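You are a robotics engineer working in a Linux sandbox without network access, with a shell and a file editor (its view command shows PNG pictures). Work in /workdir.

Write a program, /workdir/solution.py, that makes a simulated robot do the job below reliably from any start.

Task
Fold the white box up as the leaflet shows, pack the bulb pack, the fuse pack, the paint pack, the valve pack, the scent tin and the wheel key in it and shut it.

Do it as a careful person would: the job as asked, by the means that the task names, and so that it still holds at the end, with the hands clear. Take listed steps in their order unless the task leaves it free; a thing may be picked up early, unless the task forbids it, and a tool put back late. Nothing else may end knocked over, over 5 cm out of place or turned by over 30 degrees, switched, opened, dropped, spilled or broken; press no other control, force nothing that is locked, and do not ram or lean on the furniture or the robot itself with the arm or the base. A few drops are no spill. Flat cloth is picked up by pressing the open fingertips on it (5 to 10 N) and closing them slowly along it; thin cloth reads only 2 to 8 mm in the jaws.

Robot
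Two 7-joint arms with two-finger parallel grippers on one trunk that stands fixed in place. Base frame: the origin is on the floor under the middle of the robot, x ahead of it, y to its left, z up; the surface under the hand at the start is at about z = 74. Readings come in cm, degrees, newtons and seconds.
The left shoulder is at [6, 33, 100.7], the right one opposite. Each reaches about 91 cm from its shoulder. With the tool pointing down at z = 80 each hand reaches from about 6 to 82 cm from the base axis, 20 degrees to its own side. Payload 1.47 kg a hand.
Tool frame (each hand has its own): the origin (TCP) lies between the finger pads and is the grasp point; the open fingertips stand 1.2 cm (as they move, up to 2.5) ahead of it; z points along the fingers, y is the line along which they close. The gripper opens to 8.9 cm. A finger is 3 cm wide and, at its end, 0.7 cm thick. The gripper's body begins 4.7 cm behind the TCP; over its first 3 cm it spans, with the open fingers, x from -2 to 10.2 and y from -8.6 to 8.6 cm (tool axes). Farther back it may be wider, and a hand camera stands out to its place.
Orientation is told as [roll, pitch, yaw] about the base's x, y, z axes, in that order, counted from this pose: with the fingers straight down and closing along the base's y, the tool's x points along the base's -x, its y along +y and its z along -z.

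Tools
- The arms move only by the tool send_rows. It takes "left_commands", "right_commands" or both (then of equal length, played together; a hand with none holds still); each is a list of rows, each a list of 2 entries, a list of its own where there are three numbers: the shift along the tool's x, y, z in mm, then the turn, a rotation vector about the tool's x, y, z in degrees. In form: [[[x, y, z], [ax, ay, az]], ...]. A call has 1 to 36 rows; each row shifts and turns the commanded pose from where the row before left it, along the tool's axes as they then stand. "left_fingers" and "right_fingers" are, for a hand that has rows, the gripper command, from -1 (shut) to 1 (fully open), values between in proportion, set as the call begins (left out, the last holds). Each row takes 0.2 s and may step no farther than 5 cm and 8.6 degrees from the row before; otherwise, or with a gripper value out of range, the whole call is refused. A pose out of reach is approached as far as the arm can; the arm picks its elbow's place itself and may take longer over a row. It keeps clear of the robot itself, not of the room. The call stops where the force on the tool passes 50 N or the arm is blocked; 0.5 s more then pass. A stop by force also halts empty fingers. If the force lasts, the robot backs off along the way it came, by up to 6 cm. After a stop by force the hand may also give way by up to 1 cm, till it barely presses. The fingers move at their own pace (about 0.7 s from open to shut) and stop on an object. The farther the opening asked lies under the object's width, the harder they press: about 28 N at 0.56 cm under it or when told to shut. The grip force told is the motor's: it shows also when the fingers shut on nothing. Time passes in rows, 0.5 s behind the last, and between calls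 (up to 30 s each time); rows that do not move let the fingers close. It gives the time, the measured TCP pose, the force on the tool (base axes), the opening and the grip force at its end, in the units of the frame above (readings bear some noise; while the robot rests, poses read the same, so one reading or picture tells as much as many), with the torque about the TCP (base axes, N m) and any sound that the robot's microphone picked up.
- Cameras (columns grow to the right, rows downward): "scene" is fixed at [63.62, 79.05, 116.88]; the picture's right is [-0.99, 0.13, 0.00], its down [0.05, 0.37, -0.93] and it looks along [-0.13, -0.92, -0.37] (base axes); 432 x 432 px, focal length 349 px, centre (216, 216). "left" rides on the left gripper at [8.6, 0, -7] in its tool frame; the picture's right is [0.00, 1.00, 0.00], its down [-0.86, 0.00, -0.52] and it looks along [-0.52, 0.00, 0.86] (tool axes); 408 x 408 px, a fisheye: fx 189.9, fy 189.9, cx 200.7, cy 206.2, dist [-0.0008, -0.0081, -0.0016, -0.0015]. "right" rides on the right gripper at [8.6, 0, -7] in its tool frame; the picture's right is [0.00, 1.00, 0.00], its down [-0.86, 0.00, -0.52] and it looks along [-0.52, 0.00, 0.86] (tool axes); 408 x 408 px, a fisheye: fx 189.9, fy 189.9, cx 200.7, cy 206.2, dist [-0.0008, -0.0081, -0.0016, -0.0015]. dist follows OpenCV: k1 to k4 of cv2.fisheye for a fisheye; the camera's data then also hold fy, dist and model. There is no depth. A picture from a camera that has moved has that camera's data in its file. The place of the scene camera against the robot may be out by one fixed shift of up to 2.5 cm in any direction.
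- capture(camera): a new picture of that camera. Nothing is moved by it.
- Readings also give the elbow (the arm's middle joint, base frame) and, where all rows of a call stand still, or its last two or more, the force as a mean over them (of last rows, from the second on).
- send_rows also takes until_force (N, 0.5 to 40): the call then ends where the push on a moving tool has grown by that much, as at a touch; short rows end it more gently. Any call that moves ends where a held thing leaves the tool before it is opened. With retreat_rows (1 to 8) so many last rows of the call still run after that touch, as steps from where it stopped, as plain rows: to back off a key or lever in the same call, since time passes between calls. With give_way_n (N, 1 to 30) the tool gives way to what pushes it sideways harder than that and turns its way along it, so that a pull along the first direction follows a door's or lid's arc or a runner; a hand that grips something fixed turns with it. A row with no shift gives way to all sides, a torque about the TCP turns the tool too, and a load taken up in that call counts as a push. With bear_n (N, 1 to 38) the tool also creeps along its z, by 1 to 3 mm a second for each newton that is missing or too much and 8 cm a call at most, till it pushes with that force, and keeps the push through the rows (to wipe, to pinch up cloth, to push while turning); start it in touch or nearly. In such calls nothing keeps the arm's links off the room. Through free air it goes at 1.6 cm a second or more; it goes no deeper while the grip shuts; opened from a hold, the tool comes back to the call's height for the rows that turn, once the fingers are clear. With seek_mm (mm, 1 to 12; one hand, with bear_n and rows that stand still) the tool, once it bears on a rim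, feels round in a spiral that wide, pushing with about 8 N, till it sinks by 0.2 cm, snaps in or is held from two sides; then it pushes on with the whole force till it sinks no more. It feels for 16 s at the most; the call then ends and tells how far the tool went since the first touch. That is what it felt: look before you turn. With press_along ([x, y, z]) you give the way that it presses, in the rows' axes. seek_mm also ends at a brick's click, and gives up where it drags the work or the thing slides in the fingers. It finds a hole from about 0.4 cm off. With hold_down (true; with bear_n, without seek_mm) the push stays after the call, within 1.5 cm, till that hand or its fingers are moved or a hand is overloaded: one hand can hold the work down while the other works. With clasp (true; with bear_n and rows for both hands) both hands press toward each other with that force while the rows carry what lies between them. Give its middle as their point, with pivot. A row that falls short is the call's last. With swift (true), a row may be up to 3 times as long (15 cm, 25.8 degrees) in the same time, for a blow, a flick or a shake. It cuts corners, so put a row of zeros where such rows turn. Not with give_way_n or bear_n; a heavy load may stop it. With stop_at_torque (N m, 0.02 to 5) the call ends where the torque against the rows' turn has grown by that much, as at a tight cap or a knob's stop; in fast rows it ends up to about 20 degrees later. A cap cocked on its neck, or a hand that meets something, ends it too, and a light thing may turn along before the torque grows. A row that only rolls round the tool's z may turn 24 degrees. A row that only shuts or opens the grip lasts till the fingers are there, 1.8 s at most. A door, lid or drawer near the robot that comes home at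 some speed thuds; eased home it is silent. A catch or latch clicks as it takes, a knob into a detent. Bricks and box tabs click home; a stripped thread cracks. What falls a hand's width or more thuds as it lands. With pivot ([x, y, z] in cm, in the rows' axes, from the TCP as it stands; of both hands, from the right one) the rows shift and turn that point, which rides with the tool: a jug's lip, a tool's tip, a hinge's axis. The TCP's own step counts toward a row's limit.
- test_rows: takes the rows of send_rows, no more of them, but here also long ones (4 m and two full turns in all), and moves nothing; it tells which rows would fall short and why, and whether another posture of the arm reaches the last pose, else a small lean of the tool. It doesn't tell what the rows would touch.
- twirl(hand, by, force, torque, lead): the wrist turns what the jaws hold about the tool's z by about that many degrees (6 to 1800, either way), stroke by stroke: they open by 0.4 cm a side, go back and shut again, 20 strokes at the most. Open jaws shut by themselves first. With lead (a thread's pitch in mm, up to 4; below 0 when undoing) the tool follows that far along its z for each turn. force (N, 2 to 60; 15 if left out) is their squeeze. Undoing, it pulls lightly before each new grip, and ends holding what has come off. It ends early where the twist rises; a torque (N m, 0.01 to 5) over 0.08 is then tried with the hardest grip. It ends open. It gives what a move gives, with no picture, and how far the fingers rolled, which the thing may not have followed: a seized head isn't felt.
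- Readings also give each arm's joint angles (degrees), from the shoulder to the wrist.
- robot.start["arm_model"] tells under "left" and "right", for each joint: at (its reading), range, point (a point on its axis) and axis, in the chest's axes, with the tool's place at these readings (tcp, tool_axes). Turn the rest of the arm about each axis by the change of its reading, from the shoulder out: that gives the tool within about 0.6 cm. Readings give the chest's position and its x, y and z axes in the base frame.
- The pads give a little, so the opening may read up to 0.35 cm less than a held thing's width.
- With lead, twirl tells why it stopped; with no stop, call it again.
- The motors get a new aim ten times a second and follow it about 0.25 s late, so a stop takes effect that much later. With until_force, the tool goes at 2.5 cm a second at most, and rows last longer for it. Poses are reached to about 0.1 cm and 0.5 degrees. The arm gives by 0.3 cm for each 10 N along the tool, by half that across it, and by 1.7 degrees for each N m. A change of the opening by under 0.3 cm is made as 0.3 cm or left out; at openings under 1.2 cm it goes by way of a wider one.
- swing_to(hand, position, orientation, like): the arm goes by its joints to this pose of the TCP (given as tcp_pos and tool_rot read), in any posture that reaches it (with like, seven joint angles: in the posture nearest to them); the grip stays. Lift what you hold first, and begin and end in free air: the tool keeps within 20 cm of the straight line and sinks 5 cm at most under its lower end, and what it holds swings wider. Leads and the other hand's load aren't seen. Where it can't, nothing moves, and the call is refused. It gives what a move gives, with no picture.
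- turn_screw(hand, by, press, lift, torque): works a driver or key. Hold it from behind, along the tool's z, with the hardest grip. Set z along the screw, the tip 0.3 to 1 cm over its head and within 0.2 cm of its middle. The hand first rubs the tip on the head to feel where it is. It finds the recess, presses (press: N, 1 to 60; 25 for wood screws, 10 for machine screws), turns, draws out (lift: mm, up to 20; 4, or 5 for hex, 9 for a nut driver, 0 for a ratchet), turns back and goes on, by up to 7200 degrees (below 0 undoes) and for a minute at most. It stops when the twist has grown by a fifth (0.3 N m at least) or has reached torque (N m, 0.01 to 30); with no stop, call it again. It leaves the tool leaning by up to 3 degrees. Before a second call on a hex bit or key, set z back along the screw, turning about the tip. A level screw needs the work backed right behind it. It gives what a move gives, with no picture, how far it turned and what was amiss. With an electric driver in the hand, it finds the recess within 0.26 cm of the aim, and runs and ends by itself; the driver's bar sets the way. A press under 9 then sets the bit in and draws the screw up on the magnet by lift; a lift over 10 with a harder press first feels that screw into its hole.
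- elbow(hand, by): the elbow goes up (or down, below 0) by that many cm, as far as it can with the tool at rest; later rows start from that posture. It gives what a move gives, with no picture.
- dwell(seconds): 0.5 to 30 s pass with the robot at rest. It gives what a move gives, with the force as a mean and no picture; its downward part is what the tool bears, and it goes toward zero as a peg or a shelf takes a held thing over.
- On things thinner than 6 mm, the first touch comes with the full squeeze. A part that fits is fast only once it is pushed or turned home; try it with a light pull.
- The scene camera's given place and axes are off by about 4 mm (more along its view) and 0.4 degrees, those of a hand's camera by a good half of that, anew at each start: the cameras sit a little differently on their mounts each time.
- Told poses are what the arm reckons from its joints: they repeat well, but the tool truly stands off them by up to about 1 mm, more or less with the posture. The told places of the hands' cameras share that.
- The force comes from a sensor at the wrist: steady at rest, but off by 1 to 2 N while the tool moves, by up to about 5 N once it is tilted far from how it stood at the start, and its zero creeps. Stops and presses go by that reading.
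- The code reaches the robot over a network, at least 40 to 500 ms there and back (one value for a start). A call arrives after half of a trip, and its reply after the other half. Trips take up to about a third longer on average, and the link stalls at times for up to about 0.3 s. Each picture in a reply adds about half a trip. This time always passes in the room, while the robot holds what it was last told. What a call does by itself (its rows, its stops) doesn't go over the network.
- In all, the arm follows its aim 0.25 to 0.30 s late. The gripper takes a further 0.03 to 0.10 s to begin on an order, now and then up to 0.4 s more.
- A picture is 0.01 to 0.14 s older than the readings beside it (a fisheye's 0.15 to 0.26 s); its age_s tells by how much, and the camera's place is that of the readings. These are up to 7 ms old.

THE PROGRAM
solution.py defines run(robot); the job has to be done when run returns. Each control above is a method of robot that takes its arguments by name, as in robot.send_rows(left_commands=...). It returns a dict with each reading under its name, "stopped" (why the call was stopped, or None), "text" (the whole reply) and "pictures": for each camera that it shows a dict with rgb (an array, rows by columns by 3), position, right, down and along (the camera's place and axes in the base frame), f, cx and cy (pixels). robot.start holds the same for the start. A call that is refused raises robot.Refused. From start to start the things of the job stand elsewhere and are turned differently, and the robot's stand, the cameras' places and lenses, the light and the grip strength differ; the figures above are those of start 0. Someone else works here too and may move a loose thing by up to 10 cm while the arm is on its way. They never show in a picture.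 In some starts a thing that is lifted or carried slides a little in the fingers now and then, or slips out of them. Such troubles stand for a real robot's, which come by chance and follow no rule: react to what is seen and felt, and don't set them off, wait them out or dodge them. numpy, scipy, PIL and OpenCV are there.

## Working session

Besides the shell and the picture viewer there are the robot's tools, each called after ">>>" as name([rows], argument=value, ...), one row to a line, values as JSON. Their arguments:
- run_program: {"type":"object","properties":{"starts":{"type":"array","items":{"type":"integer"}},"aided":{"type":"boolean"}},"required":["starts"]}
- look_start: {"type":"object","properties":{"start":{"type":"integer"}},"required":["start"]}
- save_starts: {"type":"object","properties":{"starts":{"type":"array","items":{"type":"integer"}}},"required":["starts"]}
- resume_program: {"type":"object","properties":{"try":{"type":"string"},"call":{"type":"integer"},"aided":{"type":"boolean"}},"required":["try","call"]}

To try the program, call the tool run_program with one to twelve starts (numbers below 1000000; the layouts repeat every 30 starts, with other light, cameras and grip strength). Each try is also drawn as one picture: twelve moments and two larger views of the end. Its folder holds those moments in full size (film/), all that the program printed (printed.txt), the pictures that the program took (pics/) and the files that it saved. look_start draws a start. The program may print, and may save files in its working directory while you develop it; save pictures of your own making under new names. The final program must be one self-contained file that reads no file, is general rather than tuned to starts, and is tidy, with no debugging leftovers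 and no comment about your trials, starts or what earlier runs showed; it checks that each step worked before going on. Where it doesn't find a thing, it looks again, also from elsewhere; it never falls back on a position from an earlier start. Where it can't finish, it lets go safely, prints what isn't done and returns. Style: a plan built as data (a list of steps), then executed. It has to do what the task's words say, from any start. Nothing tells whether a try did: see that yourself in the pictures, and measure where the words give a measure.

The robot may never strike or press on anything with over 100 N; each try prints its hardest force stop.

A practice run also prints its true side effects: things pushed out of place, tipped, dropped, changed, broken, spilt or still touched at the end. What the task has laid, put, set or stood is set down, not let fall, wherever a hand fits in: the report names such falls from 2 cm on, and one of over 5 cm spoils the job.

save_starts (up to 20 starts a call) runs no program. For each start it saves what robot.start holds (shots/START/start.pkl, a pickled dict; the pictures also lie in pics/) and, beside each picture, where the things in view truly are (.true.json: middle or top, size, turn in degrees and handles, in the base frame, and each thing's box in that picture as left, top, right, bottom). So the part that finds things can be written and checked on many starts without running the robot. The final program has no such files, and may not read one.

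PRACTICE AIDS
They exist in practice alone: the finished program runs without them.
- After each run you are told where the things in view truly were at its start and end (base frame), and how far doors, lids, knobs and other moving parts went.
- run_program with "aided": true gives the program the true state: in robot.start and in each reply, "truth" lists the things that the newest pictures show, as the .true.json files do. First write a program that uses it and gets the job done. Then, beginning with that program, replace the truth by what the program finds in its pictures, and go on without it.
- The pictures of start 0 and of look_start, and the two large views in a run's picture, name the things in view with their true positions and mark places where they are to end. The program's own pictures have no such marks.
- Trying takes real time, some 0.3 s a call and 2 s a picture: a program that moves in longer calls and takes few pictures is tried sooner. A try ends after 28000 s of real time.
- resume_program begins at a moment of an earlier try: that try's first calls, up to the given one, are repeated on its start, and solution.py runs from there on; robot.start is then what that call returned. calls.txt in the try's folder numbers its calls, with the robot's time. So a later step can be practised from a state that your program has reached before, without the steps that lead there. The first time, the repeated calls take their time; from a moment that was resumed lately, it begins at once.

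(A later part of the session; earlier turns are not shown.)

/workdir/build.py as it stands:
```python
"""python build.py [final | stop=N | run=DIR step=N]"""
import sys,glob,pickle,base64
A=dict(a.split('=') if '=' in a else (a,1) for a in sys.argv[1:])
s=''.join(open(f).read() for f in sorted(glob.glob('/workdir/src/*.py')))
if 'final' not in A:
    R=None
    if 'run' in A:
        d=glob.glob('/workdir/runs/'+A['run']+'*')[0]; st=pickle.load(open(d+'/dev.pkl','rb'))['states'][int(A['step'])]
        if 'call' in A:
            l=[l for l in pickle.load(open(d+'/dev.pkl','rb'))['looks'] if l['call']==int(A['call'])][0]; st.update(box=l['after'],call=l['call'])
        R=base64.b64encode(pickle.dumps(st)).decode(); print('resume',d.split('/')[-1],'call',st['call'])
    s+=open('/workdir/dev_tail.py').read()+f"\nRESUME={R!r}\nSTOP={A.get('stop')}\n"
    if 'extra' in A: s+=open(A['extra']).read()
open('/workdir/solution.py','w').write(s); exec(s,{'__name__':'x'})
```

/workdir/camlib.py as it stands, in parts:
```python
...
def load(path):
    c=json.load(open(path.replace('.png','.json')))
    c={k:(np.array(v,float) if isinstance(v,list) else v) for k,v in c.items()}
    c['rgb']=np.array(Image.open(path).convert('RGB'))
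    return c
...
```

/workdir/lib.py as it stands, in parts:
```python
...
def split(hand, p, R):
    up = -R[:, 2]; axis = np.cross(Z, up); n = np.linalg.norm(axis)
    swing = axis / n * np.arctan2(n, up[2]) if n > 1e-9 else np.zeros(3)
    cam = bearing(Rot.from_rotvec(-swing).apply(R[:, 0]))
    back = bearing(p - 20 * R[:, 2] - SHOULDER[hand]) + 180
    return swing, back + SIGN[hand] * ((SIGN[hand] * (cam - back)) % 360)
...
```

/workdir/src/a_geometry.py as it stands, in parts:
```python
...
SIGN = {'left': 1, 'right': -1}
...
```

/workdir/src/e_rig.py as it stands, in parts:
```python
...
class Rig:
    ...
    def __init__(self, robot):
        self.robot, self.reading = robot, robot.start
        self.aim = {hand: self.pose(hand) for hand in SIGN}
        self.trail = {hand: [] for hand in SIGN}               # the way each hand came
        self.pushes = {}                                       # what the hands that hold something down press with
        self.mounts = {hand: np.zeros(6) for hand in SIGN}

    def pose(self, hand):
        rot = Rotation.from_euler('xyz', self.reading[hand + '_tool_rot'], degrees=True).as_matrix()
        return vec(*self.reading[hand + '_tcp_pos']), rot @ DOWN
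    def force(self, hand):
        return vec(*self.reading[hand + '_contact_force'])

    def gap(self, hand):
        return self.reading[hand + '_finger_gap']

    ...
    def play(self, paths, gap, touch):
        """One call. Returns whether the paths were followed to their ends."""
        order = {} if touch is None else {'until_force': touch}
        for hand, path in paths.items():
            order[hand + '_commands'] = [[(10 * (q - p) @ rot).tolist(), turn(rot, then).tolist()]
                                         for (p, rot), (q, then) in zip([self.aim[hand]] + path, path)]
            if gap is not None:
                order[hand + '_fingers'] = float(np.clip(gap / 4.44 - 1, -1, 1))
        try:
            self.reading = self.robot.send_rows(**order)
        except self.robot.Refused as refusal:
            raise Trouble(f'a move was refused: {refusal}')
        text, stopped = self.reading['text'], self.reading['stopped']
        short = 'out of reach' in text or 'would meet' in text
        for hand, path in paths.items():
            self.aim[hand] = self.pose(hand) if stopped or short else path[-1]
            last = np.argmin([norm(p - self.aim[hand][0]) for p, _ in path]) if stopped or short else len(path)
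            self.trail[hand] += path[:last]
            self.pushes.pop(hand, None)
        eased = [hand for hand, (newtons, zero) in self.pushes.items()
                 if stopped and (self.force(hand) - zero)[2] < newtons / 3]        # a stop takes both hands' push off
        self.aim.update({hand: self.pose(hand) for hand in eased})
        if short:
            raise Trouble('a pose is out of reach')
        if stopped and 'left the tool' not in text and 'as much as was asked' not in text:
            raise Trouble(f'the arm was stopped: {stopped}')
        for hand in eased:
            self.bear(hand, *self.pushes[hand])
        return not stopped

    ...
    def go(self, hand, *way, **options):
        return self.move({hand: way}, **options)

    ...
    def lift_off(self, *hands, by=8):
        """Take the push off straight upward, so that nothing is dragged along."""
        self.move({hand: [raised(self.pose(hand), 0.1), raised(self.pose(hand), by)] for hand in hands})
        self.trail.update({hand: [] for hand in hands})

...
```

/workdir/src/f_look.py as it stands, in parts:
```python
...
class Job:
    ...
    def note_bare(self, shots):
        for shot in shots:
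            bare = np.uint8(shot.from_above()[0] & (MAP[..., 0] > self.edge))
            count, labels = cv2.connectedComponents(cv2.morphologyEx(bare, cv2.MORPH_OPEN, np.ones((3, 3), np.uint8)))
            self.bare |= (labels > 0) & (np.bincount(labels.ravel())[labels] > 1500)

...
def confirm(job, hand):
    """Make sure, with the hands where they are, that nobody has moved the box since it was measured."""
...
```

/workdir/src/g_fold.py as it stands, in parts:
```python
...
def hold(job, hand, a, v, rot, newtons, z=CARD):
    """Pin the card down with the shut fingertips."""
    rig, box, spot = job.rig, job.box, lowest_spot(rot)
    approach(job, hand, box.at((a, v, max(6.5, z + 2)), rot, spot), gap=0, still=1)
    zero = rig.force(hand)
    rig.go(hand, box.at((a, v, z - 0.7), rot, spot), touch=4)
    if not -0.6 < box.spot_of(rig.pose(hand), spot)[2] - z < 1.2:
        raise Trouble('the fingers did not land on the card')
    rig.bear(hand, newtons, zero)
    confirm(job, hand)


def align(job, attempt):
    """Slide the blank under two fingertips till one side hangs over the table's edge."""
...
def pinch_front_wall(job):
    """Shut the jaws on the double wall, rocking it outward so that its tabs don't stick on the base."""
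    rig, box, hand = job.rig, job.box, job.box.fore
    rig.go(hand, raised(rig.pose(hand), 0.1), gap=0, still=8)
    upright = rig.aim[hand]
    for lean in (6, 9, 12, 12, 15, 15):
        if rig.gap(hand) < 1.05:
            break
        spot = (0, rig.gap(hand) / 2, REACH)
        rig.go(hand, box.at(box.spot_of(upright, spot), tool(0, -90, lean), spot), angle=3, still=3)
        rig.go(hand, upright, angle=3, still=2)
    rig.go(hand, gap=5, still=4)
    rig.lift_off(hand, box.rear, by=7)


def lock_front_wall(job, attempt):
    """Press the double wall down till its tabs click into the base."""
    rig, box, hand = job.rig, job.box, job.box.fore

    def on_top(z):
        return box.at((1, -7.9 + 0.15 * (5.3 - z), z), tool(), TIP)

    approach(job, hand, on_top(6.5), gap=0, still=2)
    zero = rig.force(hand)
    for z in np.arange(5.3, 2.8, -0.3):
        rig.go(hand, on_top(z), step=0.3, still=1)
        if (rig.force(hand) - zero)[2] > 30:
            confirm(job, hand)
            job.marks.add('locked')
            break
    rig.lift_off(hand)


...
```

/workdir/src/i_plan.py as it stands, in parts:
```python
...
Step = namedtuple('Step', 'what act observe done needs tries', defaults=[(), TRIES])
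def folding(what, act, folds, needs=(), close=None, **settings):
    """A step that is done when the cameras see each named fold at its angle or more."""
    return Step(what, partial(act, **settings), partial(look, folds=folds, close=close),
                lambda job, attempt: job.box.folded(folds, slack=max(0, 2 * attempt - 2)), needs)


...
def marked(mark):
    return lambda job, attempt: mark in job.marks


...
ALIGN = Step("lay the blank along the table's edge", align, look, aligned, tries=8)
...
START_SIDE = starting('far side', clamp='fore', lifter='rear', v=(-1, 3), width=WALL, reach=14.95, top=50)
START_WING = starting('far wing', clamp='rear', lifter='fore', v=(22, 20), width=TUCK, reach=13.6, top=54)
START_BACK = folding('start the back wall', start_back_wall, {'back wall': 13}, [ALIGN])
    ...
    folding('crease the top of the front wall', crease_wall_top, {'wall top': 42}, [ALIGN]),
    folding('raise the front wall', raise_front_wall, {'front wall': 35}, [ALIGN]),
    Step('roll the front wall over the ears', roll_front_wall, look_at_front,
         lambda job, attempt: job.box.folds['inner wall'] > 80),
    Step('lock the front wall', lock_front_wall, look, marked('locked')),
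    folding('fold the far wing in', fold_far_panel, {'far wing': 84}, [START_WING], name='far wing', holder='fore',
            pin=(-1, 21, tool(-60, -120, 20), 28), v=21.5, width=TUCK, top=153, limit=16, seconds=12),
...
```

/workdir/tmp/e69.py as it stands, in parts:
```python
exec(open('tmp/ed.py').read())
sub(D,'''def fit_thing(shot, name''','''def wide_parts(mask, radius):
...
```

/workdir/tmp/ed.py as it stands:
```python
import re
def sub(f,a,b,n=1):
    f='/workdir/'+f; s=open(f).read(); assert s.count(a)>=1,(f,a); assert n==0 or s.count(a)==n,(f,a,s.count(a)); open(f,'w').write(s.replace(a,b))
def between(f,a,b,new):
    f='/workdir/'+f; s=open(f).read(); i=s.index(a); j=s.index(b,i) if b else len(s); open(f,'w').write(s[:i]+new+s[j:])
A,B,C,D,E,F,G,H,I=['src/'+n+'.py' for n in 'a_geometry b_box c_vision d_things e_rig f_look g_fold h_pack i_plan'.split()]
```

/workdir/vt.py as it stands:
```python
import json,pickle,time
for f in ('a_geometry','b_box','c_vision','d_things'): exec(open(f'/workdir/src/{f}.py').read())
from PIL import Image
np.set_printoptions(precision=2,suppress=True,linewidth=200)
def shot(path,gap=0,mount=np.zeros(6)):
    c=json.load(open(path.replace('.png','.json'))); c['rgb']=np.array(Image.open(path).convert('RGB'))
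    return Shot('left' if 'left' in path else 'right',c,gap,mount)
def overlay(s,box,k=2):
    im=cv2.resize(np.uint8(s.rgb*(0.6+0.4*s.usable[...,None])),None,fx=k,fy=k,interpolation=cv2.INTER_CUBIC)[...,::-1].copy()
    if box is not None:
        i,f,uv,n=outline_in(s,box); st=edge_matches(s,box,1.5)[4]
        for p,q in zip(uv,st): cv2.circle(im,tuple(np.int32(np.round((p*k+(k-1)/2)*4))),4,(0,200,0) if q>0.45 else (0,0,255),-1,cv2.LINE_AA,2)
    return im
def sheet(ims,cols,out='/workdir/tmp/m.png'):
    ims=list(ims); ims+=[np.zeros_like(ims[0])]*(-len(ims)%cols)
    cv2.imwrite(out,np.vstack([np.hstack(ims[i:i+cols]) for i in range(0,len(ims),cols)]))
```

```bash
cd /workdir; cat > tmp/lock.py <<'EOF'
import glob,re,sys,pickle,numpy as np
exec(open('/workdir/vt.py').read())
for a in sys.argv[1:]:
  for d in sorted(glob.glob('/workdir/runs/'+a+'*')):
    try: L=open(d+'/log.txt').read().split('\n')
    except: continue
    D=pickle.load(open(d+'/dev.pkl','rb'))
    for i,l in enumerate(L):
        if l.startswith('--- 10 lock'):
            j=next(k for k in range(i+1,len(L)) if L[k].startswith(('[','---')))
            rows=[x for x in L[i+1:j] if ' p[' in x and '*' in x.split('##')[0]]
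            out=[]
            for x in rows[1:]:
                m=re.search(r'[lr]\* p(\[[^\]]*\]) F(\[[^\]]*\])',x); p,F=eval(m[1]),eval(m[2])
                if p[2]>84: break
                msg=x.split('##')[0].split('/')[-1].split(' ',1)[1].strip()
                out.append('%.2f:%.0f%s'%(p[2]-74-2.48,F[2],'*'+msg[:40] if msg else ''))
            pin=[x for x in L[max(0,i-22):i] if ' p[' in x]
            g=[re.search(r'[lr]\* p\S+ \S+ \S+ F\S+ \S+ \S+ g(\S+)/',x.split('|')[1 if 'r*' in x else 0]) for x in pin if '*' in x.split('##')[0]]
            print(d[-11:],l[-2:],' '.join(out))
EOF
python tmp/lock.py 072 068 05 04 | cut -c1-190; grep -h -i -o "sound[^#]*\|click[^#]*" runs/07*/log.txt runs/068*/log.txt | sort | uniq -c | sort -rn | head
```

```text
072_start55 #0 5.34:0 5.15:4*heard: click, click 5.14:9 5.12:15 5.08:23 5.08:25 5.06:31
072_start56 #0 5.36:-0 5.11:2 5.06:6*heard: click, click 5.05:12 5.03:17 5.00:22 4.94:25 4.93:31
072_start57 #0 5.31:-0 5.14:2 5.11:7*heard: click, click 5.10:12 5.07:18 5.03:22 4.99:29 5.00:32
072_start58 #0 5.34:0 5.15:3 5.10:9*heard: click, click 5.09:14 5.05:20 5.02:24 4.98:29 4.97:36
072_start59 #0 5.28:0 5.15:3*heard: click, click 5.13:8 5.10:15 5.05:19 5.01:24 4.99:31
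072_start60 #0 5.23:-0 5.12:4*heard: click, click 5.12:10 5.09:16 5.06:20 5.03:25 5.01:32
072_start61 #0 5.33:0 5.10:3 5.06:9*heard: click, click 5.06:12 5.04:17 5.00:22 4.98:26 4.96:30 4.95:36
072_start62 #0 5.34:1 5.13:3 5.10:7*heard: click, click 5.09:12 5.04:17 5.02:23 4.99:29 4.99:30 4.98:36
072_start63 #0 5.26:0 5.20:4 5.19:8 5.18:13 5.18:18 5.18:23 5.17:29 5.16:34
072_start64 #0 5.29:1 5.23:5*heard: click, click 5.21:11 5.16:17 5.12:20 5.08:26 5.07:33
072_start65 #0 5.32:-0 5.12:3 5.07:9*heard: click, click 5.06:13 5.00:19 4.95:25 4.94:30 4.92:36
072_start83 #0 5.34:-0 5.15:3 5.11:7*heard: click, click 5.11:12 5.09:18 5.05:21 5.02:26 5.00:33
068_start41 #0 5.31:1 5.13:3 5.10:9*heard: click, click 5.08:15 5.06:19 5.02:25 4.99:29 4.99:33
068_start42 #0 5.29:0 5.14:3*heard: click, click 5.11:8 5.09:15 5.06:21 5.02:25 5.00:30 4.99:36
068_start43 #0 5.28:0 5.14:3*heard: click, click 5.12:9 5.08:15 5.04:21 4.99:28 4.98:32
068_start45 #0 5.38:0 5.16:3 5.14:8*heard: click, click 5.09:13 5.06:18 5.05:23 5.03:27 5.01:34
068_start46 #0 5.35:-0 5.16:2 5.10:8*heard: click, click 5.09:12 5.07:18 5.04:22 5.01:28 4.99:32
068_start47 #0 5.24:-0 5.16:3*heard: click, click 5.13:8 5.08:15 5.07:20 5.02:27 5.01:32
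068_start48 #0 5.38:0 5.17:2 5.12:9*heard: click, click 5.10:15 5.08:19 5.03:26 5.02:29 5.01:36
068_start50 #0 5.24:0 5.15:5*heard: click, click 5.11:11 5.09:16 5.06:21 5.01:28 5.00:32
068_start51 #0 5.28:-0 5.11:2 5.07:7*heard: click, click 5.08:13 5.05:17 5.02:21 4.99:27 4.97:34
068_start52 #0 5.34:0 5.13:3 5.09:7*heard: click, click 5.04:12 5.02:18 5.01:22 4.98:26 4.96:33
068_start54 #0 5.22:-0 5.14:3 5.10:7*heard: click, click 5.04:13 5.04:19 5.02:24 5.00:30
052_start30 #0 5.21:-0 5.12:3*heard: click, click 5.09:10 5.07:15 5.05:19 5.01:26 4.99:32
052_start32 #0 5.29:0 5.13:3 5.07:8*heard: click, click 5.04:14 5.03:18 5.00:21 4.97:28 4.95:34
052_start33 #0 5.23:1 5.09:3 5.05:9*heard: click, click 5.02:12 5.00:18 4.99:23 4.96:29 4.94:36
052_start34 #0 5.15:-0 5.08:6*heard: click, click 5.08:10 5.05:17 4.99:22 4.96:31
052_start35 #0 5.18:2 5.13:8*heard: click, click 5.10:14 5.09:17 5.05:24 5.02:31
054_start35 #0 5.21:0 5.14:6*heard: click, click 5.10:12 5.09:18 5.04:24 5.02:29 5.01:37
056_start31 #0 5.30:0 5.14:3 5.12:7*heard: click, click 5.09:12 5.06:16 5.03:22 5.01:26 4.99:29 4.98:35
056_start36 #0 5.35:0 5.15:2 5.11:8*heard: click, click 5.08:12 5.06:17 5.05:21 5.01:26 5.00:32
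056_start37 #0 5.35:-0 5.15:3*heard: click, click 5.12:8 5.09:14 5.06:18 5.02:23 5.01:30
056_start38 #0 5.29:0 5.09:3 5.05:8*heard: click, click 5.04:11 5.01:17 5.00:20 4.97:26 4.93:30 4.93:36
056_start39 #0 5.30:0 5.13:3 5.09:9*heard: click, click 5.05:12 5.06:18 5.02:24 4.96:30
056_start40 #0 5.30:-0 5.13:2 5.09:7*heard: click, click 5.05:13 5.03:19 4.98:26 4.97:27 4.96:34
056_start44 #0 5.41:1 5.15:4 5.08:10*heard: click, click 5.05:17 5.03:22 4.99:29 4.98:33
056_start49 #0 5.26:0 5.15:2 5.11:10*heard: click, click 5.08:16 5.03:20 5.00:26 4.98:34
049_start14 #0 5.27:1 5.16:4*heard: click, click 5.14:10 5.09:17 5.05:24 5.02:29 5.00:34
049_start21 #0 5.24:1 5.07:3*heard: click, click 5.05:10 5.02:17 4.99:21 4.95:28 4.94:36
049_start28 #0 5.34:0 5.10:2 5.06:8*heard: click, click 5.05:14 5.00:21 4.97:26 4.93:30
     22 click, click 
     22 click, click
```

```bash
cd /workdir; cat > tmp/pinch.py <<'EOF'
import glob,re,sys
for a in sys.argv[1:]:
  for d in sorted(glob.glob('/workdir/runs/'+a+'*')):
    try: L=open(d+'/log.txt').read().split('\n')
    except: continue
    for i,l in enumerate(L):
        if l.startswith('--- 9 roll'):
            j=next(k for k in range(i+1,len(L)) if L[k].startswith(('[','---')))
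            rows=[x.split('##')[0] for x in L[i+1:j] if ' p[' in x and '*' in x.split('##')[0]]
            h='r' if 'r*' in rows[0] else 'l'
            G=[re.search(h+r'\* p(\[[^\]]*\]) F(\[[^\]]*\]) g([\d.]+)/([\d.]+)',x) for x in rows]
            print(d[-11:],l[-2:],' '.join('%s/%.0f'%(m[3],float(m[4])) for m in G if m and 0.1<float(m[3])<2.4 and float(m[4])>8), 'HEARD' if any('heard' in x for x in rows) else '')
EOF
python tmp/pinch.py 072 068 056 052; grep -h -o "heard[^#]*" runs/07*/log.txt runs/068*/log.txt runs/05*/log.txt| sort | uniq -c | sort -rn | head; grep -o "heard[^#]*" -c runs/072_start63/log.txt
```

```text
072_start55 #0 1.72/18 1.09/26 0.91/21 
072_start56 #0 1.83/21 1.15/25 0.93/18 
072_start57 #0 1.8/25 1.16/26 0.92/20 
072_start58 #0 1.85/28 1.07/28 0.92/27 
072_start59 #0 1.88/28 1.12/28 0.92/28 
072_start60 #0 1.93/26 1.25/28 0.93/19 
072_start61 #0 1.92/25 1.25/28 0.91/20 
072_start62 #0 1.32/16 0.93/25 0.93/26 
072_start63 #0 2.09/20 1.39/20 1.39/20 1.08/23 1.03/22 
072_start64 #0 1.91/20 1.16/27 0.93/20 
072_start65 #0 1.66/24 1.09/28 0.93/23 
072_start83 #0 1.77/22 1.13/26 1.08/24 0.92/20 0.92/20 
068_start41 #0 2.0/22 1.27/24 0.91/26 
068_start42 #0 1.78/23 1.15/25 0.93/19 
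068_start43 #0 1.89/20 1.12/26 0.92/21 
068_start45 #0 1.75/20 1.15/25 0.93/19 
068_start46 #0 2.25/19 2.16/17 2.16/17 1.89/15 1.85/15 1.6/21 1.55/21 1.24/16 1.24/14 1.11/13 0.92/20 
068_start47 #0 2.04/20 1.32/24 1.23/22 0.93/25 0.93/25 
068_start48 #0 1.81/20 1.04/28 0.93/25 
068_start50 #0 1.96/24 1.23/27 0.92/18 
068_start51 #0 2.16/23 1.56/25 1.51/23 1.12/25 0.92/21 
068_start52 #0 1.67/19 1.1/27 0.91/22 
068_start54 #0 2.21/20 1.95/19 1.95/18 1.77/14 1.77/14 1.51/21 1.48/20 1.2/14 1.17/14 1.09/22 0.91/21 
056_start31 #0 1.84/23 1.21/28 0.92/23 
056_start36 #0 1.81/23 1.16/25 0.92/20 
056_start37 #0 1.91/21 1.2/28 0.92/23 
056_start38 #0 2.05/23 1.27/28 0.93/27 
056_start39 #0 1.96/20 1.72/15 1.44/23 0.92/18 0.92/19 
056_start40 #0 1.98/22 1.29/26 0.91/17 
056_start44 #0 1.89/21 1.15/26 1.08/23 0.92/20 0.92/20 
056_start49 #0 1.92/28 1.2/28 0.92/22 
052_start30 #0 1.85/26 1.17/25 0.92/19 
052_start32 #0 1.72/23 1.17/24 0.92/18 
052_start33 #0 1.71/24 1.15/25 1.05/22 0.93/19 0.93/19 
052_start34 #0 2.05/18 1.2/23 0.92/20 
052_start35 #0 1.73/21 1.16/25 0.92/19 
     36 heard: click, click 
     36 heard: click, click
      1 heard: thud / stopped in row 8 (left hand): the held thing left the tool; the commanded pose is now the measured one 
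      1 heard: thud / stopped in row 10 (left hand): the held thing left the tool; the commanded pose is now the measured one 
0
```

```bash
cd /workdir; python - <<'EOF'
import glob,re
for d in sorted(glob.glob('runs/072*')):
    L=open(d+'/log.txt').read().split('\n')
    for i,l in enumerate(L):
        if 'slipped' in l:
            print(d[-7:],[x for x in L[:i] if x.startswith('---')][-1])
            for x in L[i-4:i-1]:
                x=x.split('##')[0]; m=re.search(r'[lr]\* p(\[[^\]]*\]) F(\[[^\]]*\]) g(\S+)',x)
                if m: print('    ',x.split()[0],m[1],m[2],m[3],x.split('/')[-1][4:60] if 'stopped' in x else '')
EOF
```

```text
start57 --- 19 pack the valve pack #0
     471 [56.48, 37.71, 77.04] [0.5, -0.4, 0.9] 3.56/10.5 
     472 [56.45, 37.66, 81.32] [0.2, -0.2, -0.4] 3.56/10.2 
     473 [64.12, 29.83, 81.27] [0.3, -0.2, 0.2] 3.12/0.0  stopped in row 5 (left hand): the held thing left the t
start58 --- 1 make room for the folding #0
     15 [66.65, 36.59, 77.2] [0.1, -0.1, 0.0] 6.01/0.0 
     16 [66.65, 36.58, 77.22] [0.0, -0.1, 0.6] 3.57/10.9 
     17 [66.67, 36.6, 81.54] [0.3, 0.1, 0.1] 3.13/0.1  stopped in row 2 (left hand): the held thing left the t
start58 --- 21 pack the wheel key #0
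     465 [69.17, 25.89, 77.63] [0.4, 0.2, 0.4] 2.75/17.0 
     466 [69.2, 25.85, 78.88] [0.1, 0.5, -1.0] 2.75/16.7 
     467 [70.0, 11.89, 78.9] [0.7, 1.1, 0.0] 2.25/0.0  stopped in row 7 (left hand): the held thing left the t
start58 --- 21 pack the wheel key #1
     566 [63.9, 21.68, 77.65] [0.2, -0.2, 0.4] 5.21/0.0 
     567 [63.9, 21.66, 77.67] [0.5, -0.3, 0.3] 2.75/17.0 
     568 [63.88, 21.64, 79.03] [0.3, -0.1, 0.6] 2.35/0.1  stopped in row 1 (left hand): the held thing left the t
start60 --- 19 pack the valve pack #0
     501 [49.68, 38.55, 77.26] [0.3, 0.4, 0.0] 3.55/10.3 
     502 [49.63, 38.53, 81.53] [0.2, 0.5, -0.7] 3.55/10.5 
     503 [57.7, -7.88, 83.72] [0.3, 0.8, 0.1] 3.15/0.1  stopped in row 32 (left hand): the held thing left the 
start61 --- 21 pack the wheel key #0
     472 [65.34, 36.5, 77.93] [-0.9, 0.1, 0.6] 5.21/0.0 
     473 [65.32, 36.51, 77.92] [-0.8, 0.0, 0.6] 2.76/19.2 
     474 [65.38, 36.55, 79.27] [-0.8, 0.3, 0.2] 2.28/0.0  stopped in row 1 (left hand): the held thing left the t
start62 --- 19 pack the valve pack #0
     463 [71.52, 38.41, 77.21] [0.1, -0.1, 0.5] 3.57/14.2 
     464 [71.51, 38.36, 81.45] [-0.2, -0.5, -0.5] 3.57/14.4 
     465 [67.05, 28.85, 81.53] [0.1, 0.3, 0.9] 3.21/0.0  stopped in row 8 (left hand): the held thing left the t
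start62 --- 19 pack the valve pack #1
     486 [68.2, 31.1, 77.15] [0.2, -0.6, 0.4] 3.57/12.5 
     487 [68.17, 31.14, 81.47] [0.1, -0.6, -0.2] 3.57/12.5 
     488 [65.31, 25.07, 81.51] [0.2, -0.2, 0.5] 3.12/0.0  stopped in row 6 (left hand): the held thing left the t
start62 --- 20 pack the scent tin #0
     526 [59.37, 42.2, 77.57] [-0.2, -0.4, 0.3] 5.19/17.6 
     527 [59.37, 42.2, 81.81] [0.0, -0.8, -0.3] 5.19/17.4 
     528 [59.43, 31.61, 81.85] [0.1, -0.4, 0.1] 4.71/0.0  stopped in row 6 (left hand): the held thing left the t
start64 --- 18 pack the paint pack #0
     428 [40.7, -52.05, 77.81] [-0.9, -0.3, 0.3] 5.13/0.1 
     429 [40.7, -52.04, 77.82] [-1.0, -0.4, 0.4] 2.64/13.8 
     430 [40.72, -52.06, 82.09] [-0.9, -0.6, 0.3] 2.29/0.0 stopped in row 2 (right hand): the held thing left the t
```

```bash
cd /workdir; python - <<'EOF'
exec(open('tmp/ed.py').read())
sub(G,"""    for lean in (6, 9, 12, 12, 15, 15):
        if rig.gap(hand) < 1.05:
            break
""","""    for lean in (6, 9, 12, 12, 15, 15, 18, 18):
        if rig.gap(hand) < 0.97:
            break
""",1)
sub(G,"""    rig.go(hand, gap=5, still=4)
    rig.lift_off(hand, box.rear, by=7)
""","""    rig.go(hand, gap=5, still=4)
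    rig.lift_off(hand, box.rear, by=7)
    job.marks.add('pinched')
""",1)
sub(G,'''    """Press the double wall down till its tabs click into the base."""''','''    """Press the double wall down. It is locked when both its tabs are heard to click into the base."""''',1)
sub(G,"""    zero = rig.force(hand)
    for z in np.arange(5.3, 2.8, -0.3):
        rig.go(hand, on_top(z), step=0.3, still=1)
        if (rig.force(hand) - zero)[2] > 30:
            confirm(job, hand)
            job.marks.add('locked')
            break
    rig.lift_off(hand)
""","""    zero = rig.force(hand)
    for z in np.arange(5.3, 2.8, -0.3):
        if (rig.force(hand) - zero)[2] < 30:
            rig.go(hand, on_top(z), step=0.3, still=1)
    rig.lift_off(hand)
    job.marks.discard('pinched')
    if rig.clicks >= 2:
        job.marks.add('locked')
""",1)
sub(E,"""        self.mounts = {hand: np.zeros(6) for hand in SIGN}

    def pose""","""        self.mounts = {hand: np.zeros(6) for hand in SIGN}
        self.clicks = 0                                        # heard so far

    def pose""",1)
sub(E,"""        short = 'out of reach' in text or 'would meet' in text
""","""        short = 'out of reach' in text or 'would meet' in text
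        self.clicks += text.count('click')
""",1)
sub(I,"""    Step('roll the front wall over the ears', roll_front_wall, look_at_front,
         lambda job, attempt: job.box.folds['inner wall'] > 80),
    Step('lock the front wall', lock_front_wall, look, marked('locked')),
""","""    Step('lock the front wall', lock_front_wall, look, marked('locked'), [ROLL_FRONT]),
""",1)
sub(I,"""START_WING = ""","""ROLL_FRONT = Step('roll the front wall over the ears', roll_front_wall, look_at_front,
                  lambda job, attempt: 'pinched' in job.marks and job.box.folds['inner wall'] > 80)
START_WING = """,1)
sub(I,"""    folding('raise the front wall', raise_front_wall, {'front wall': 35}, [ALIGN]),
""","""    folding('raise the front wall', raise_front_wall, {'front wall': 35}, [ALIGN]),
    ROLL_FRONT,
""",1)
sub(C if False else F,"count, labels = cv2.connectedComponents(cv2.morphologyEx(bare, cv2.MORPH_OPEN, np.ones((3, 3), np.uint8)))","_, labels = cv2.connectedComponents(cv2.morphologyEx(bare, cv2.MORPH_OPEN, np.ones((3, 3), np.uint8)))",1)
EOF
python build.py run=072_start63 step=10; sed -n '/^def lock_front_wall/,/^def fold_flap/p' src/g_fold.py
```

```text
resume 072_start63 call 272
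def lock_front_wall(job, attempt):
    """Press the double wall down. It is locked when both its tabs are heard to click into the base."""
    rig, box, hand = job.rig, job.box, job.box.fore

    def on_top(z):
        return box.at((1, -7.9 + 0.15 * (5.3 - z), z), tool(), TIP)

    approach(job, hand, on_top(6.5), gap=0, still=2)
    zero = rig.force(hand)
    for z in np.arange(5.3, 2.8, -0.3):
        if (rig.force(hand) - zero)[2] < 30:
            rig.go(hand, on_top(z), step=0.3, still=1)
    rig.lift_off(hand)
    job.marks.discard('pinched')
    if rig.clicks >= 2:
        job.marks.add('locked')


def fold_flap(job, attempt):
```

```bash
cd /workdir; python - <<'EOF'
exec(open('tmp/ed.py').read())
sub(G,"""        if (rig.force(hand) - zero)[2] < 30:
            rig.go(hand, on_top(z), step=0.3, still=1)
""","""        rig.go(hand, on_top(z), step=0.3, still=1)
        if (rig.force(hand) - zero)[2] > 30:
            break
""",1)
EOF
python build.py run=072_start63 step=10 call=287 stop=12
```

```text
resume 072_start63 call 287
```

>>> resume_program(try="072_start63", call=287, aided=true)

```text
start 63: the program ran to its end; ended at 712 s after 72 calls; force stops 0; side effects: none; picture: runs/073_start63/film.png
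truly, at the start (base frame, cm): white box middle [64.6, -5.6, 74.1], turned 15.0 degrees; bulb pack middle [55.4, -37.5, 75.7], turned 102.0 degrees; white box inside top [64.6, -5.4, 74.3], turned 15.0 degrees; fuse pack middle [68.3, -33.9, 75.0], turned -54.0 degrees; paint pack middle [84.5, -22.2, 75.3], turned 15.0 degrees; valve pack middle [72.8, 37.0, 75.1], turned 16.0 degrees; scent tin middle [59.4, 33.1, 75.3], turned -167.0 degrees; wheel key middle [51.3, 43.5, 75.8], turned -65.0 degrees; white box left lid wing middle [47.9, 11.6, 74.1], turned to 0.0 degrees (shut 90.0, open 0.0); white box left side middle [52.5, -8.9, 74.1], turned to 0.0 degrees (shut 90.0, open 0.0); white box left front ear middle [55.4, -19.2, 74.1], turned to -0.0 degrees (shut 90.0, open 0.0); white box lid flap middle [56.6, 23.6, 74.1], turned to 0.0 degrees (shut 90.0, open 0.0); white box lid middle [59.2, 14.3, 74.1], turned to 0.0 degrees (shut 90.0, open 0.0); white box left back ear middle [49.7, 1.3, 74.1], turned to 0.0 degrees (shut 90.0, open 0.0); white box back wall middle [61.8, 4.6, 74.1], turned to -0.0 degrees (shut 90.0, open 0.0); white box front wall middle [67.4, -15.8, 74.1], turned to -0.0 degrees (shut 90.0, open 0.0)
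truly, at the end (base frame, cm): white box middle [52.4, -7.3, 74.1], turned 1.0 degrees; bulb pack middle [62.1, -42.6, 75.7], turned 80.0 degrees; white box inside top [52.4, -7.1, 74.3], turned 1.0 degrees; fuse pack middle [71.6, -42.1, 75.0], turned -98.0 degrees; paint pack middle [84.5, -22.2, 75.3], turned 15.0 degrees; valve pack middle [72.8, 37.0, 75.1], turned 16.0 degrees; scent tin middle [61.7, 41.6, 75.3], turned -152.0 degrees; wheel key middle [51.3, 43.5, 75.8], turned -65.0 degrees; white box wall top middle [52.5, -15.1, 79.0], turned to 89.7 degrees (shut 90.0, open 0.0); white box left side middle [42.2, -7.4, 76.6], turned to 89.2 degrees (shut 90.0, open 0.0); white box inner wall middle [52.5, -14.8, 76.6], turned to 89.5 degrees (shut 90.0, open 0.0); white box front wall middle [52.5, -15.5, 76.6], turned to 89.4 degrees (shut 90.0, open 0.0); white box left back ear middle [44.8, 0.8, 76.6], turned to 83.6 degrees (shut 90.0, open 0.0); white box right front ear middle [59.7, -15.1, 76.6], turned to 89.6 degrees (shut 90.0, open 0.0); white box right side middle [62.6, -7.2, 76.6], turned to 89.2 degrees (shut 90.0, open 0.0); white box back wall middle [52.3, 3.3, 74.2], turned to 0.4 degrees (shut 90.0, open 0.0)
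truly, parts that move: white box left lid wing turns from 90 (shut) to 0 (open) degrees: 0 at the start, 0 to 2.6 on the way, 1.4 at the end; white box left side turns from 90 (shut) to 0 (open) degrees: 0 at the start, 0 to 137 on the way, 89.2 at the end; white box left front ear turns from 90 (shut) to 0 (open) degrees: -0 at the start, -5.3 to 141 on the way, 89.6 at the end; white box lid flap turns from 90 (shut) to 0 (open) degrees: 0 at the start, -0.1 to 0.3 on the way, 0.3 at the end; white box lid turns from 90 (shut) to 0 (open) degrees: 0 at the start, -1.6 to 0 on the way, -0.4 at the end; white box left back ear turns from 90 (shut) to 0 (open) degrees: 0 at the start, -5.3 to 145.2 on the way, 83.6 at the end; white box back wall turns from 90 (shut) to 0 (open) degrees: -0 at the start, -0 to 15.7 on the way, 0.4 at the end; white box front wall turns from 90 (shut) to 0 (open) degrees: -0 at the start, -0 to 90.6 on the way, 89.4 at the end
ALL DONE t=712 troubles 0
```

```bash
cd /workdir; cut -c1-200 runs/073*/notes.txt; python tmp/pinch.py 073; python tmp/lock.py 073; grep -A22 -- '--- 10 roll' runs/073*/log.txt | sed 's/ ## .*//' | cut -c1-170
```

```text
[10 c24 t611] roll the front wall  ag0.77 (6.0 -7.2 90.3) FW=90/90 WT=90/76 IW=90/103 fS=90 fFE=90/90 fBE=80 nS=90 nFE=90/90 nBE=83/84
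  !! 28 heard: click, click
[10 c37 t631] lock the front wall ag0.67 (6.3 -7.1 90.3) WT=90/90 IW=90/90 fS=90/89 nS=90/89
[11 c51 t665] start the far wing ag0.66 (6.3 -7.1 90.1) fW=18
[11 c72 t712] fold the far wing in ag0.68 (6.2 -7.3 90.3) fW=95
ALL DONE
073_start63 #0 5.30:-0 5.14:3 5.10:7*heard: click, click 5.08:12 5.07:17 5.04:20 5.01:24 4.97:30
--- 10 roll the front wall over the ears #0
1 t=577 l p[47.49, 18.88, 100.0] F[-0.3, 0.1, -0.2] g0.0/20.0 | r* p[55.49, -23.92, 81.28] F[-0.7, 0.0, -0.3] g4.92/0.0 
2 t=580 l* p[52.49, -5.31, 82.96] F[-0.2, 0.1, -0.2] g0.0/20.5 | r p[55.51, -23.93, 81.18] F[-0.4, -0.2, -0.2] g4.92/0.1 
3 t=583 l* p[52.53, -5.35, 76.83] F[0.1, 0.0, 1.1] g0.0/19.8 | r p[55.5, -23.94, 81.18] F[-0.4, -0.2, -0.1] g4.92/0.0 stopped in row 2 (left hand): the force on the tool 
4 t=585 l* p[52.43, -5.27, 76.67] F[1.0, -2.3, 17.5] g0.0/20.3 | r p[55.48, -23.94, 81.19] F[-0.7, -0.3, 0.0] g4.92/0.0 
5 t=586 l* p[52.42, -5.26, 76.66] F[-0.1, -0.8, 25.4] g0.0/20.2 | r p[55.47, -23.93, 81.2] F[-0.7, -0.3, 0.1] g4.92/0.0 
6 capture {'camera': 'left'}
7 capture {'camera': 'right'}
8 t=589 l p[52.42, -5.26, 76.65] F[0.0, -0.8, 25.7] g0.0/19.9 | r* p[55.43, -16.26, 81.28] F[-0.3, -0.1, -0.4] g4.92/0.0 
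9 t=591 l p[52.42, -5.26, 76.65] F[0.0, -0.7, 25.4] g0.0/19.8 | r* p[55.45, -15.53, 80.99] F[-0.4, -0.3, -0.6] g4.92/0.0 
10 t=592 l p[52.42, -5.26, 76.65] F[-0.1, -0.7, 25.5] g0.0/20.4 | r* p[55.4, -15.16, 80.59] F[-0.2, -0.1, -0.3] g4.39/0.1 
11 t=593 l p[52.42, -5.26, 76.65] F[-0.1, -0.7, 25.3] g0.0/19.8 | r* p[55.4, -14.89, 80.1] F[-0.2, -0.2, -0.3] g4.13/0.0 
12 t=595 l p[52.42, -5.26, 76.65] F[-0.1, -0.8, 25.6] g0.0/20.7 | r* p[55.37, -14.71, 79.65] F[0.0, 0.3, -0.1] g3.79/0.2 
13 t=596 l p[52.42, -5.26, 76.65] F[0.0, -0.7, 25.5] g0.0/20.4 | r* p[55.45, -14.7, 79.05] F[0.2, 0.0, -0.3] g3.41/0.0 
14 t=597 l p[52.42, -5.26, 76.65] F[-0.2, -0.8, 25.4] g0.0/20.1 | r* p[55.38, -14.84, 78.07] F[-0.2, 0.2, -0.3] g3.12/0.1 
15 t=598 l p[52.42, -5.26, 76.65] F[0.0, -0.7, 25.4] g0.0/20.1 | r* p[55.44, -15.09, 77.67] F[0.2, 0.1, -0.4] g2.59/0.1 
16 t=599 l* p[52.3, -5.21, 79.66] F[-0.3, 0.0, 0.1] g0.0/20.2 | r p[55.48, -15.1, 77.65] F[0.4, 0.1, -0.5] g2.59/0.0 
17 t=602 l p[52.33, -5.21, 79.65] F[-0.3, 0.0, 0.0] g0.0/20.0 | r* p[55.47, -15.1, 77.73] F[0.2, -0.1, -0.3] g0.91/25.0 
18 t=604 l p[52.33, -5.22, 79.65] F[-0.3, 0.1, 0.2] g0.0/20.1 | r* p[55.47, -15.1, 77.73] F[0.2, 0.0, -0.5] g4.97/0.0 
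19 t=605 l* p[52.21, -5.15, 86.69] F[-0.2, -0.2, 0.0] g0.0/20.3 | r* p[55.5, -15.06, 84.77] F[0.2, -0.2, 0.0] g4.97/0.1 
20 t=608 l* p[47.71, 19.08, 100.11] F[-0.2, -0.1, -0.2] g0.0/20.5 | r* p[47.92, -20.98, 99.99] F[0.1, 0.1, -0.3] g0.0/18.3 
21 capture {'camera': 'right'}
22 capture {'camera': 'left'}
```

```bash
cd /workdir; python build.py
```

```text
(no output)
```

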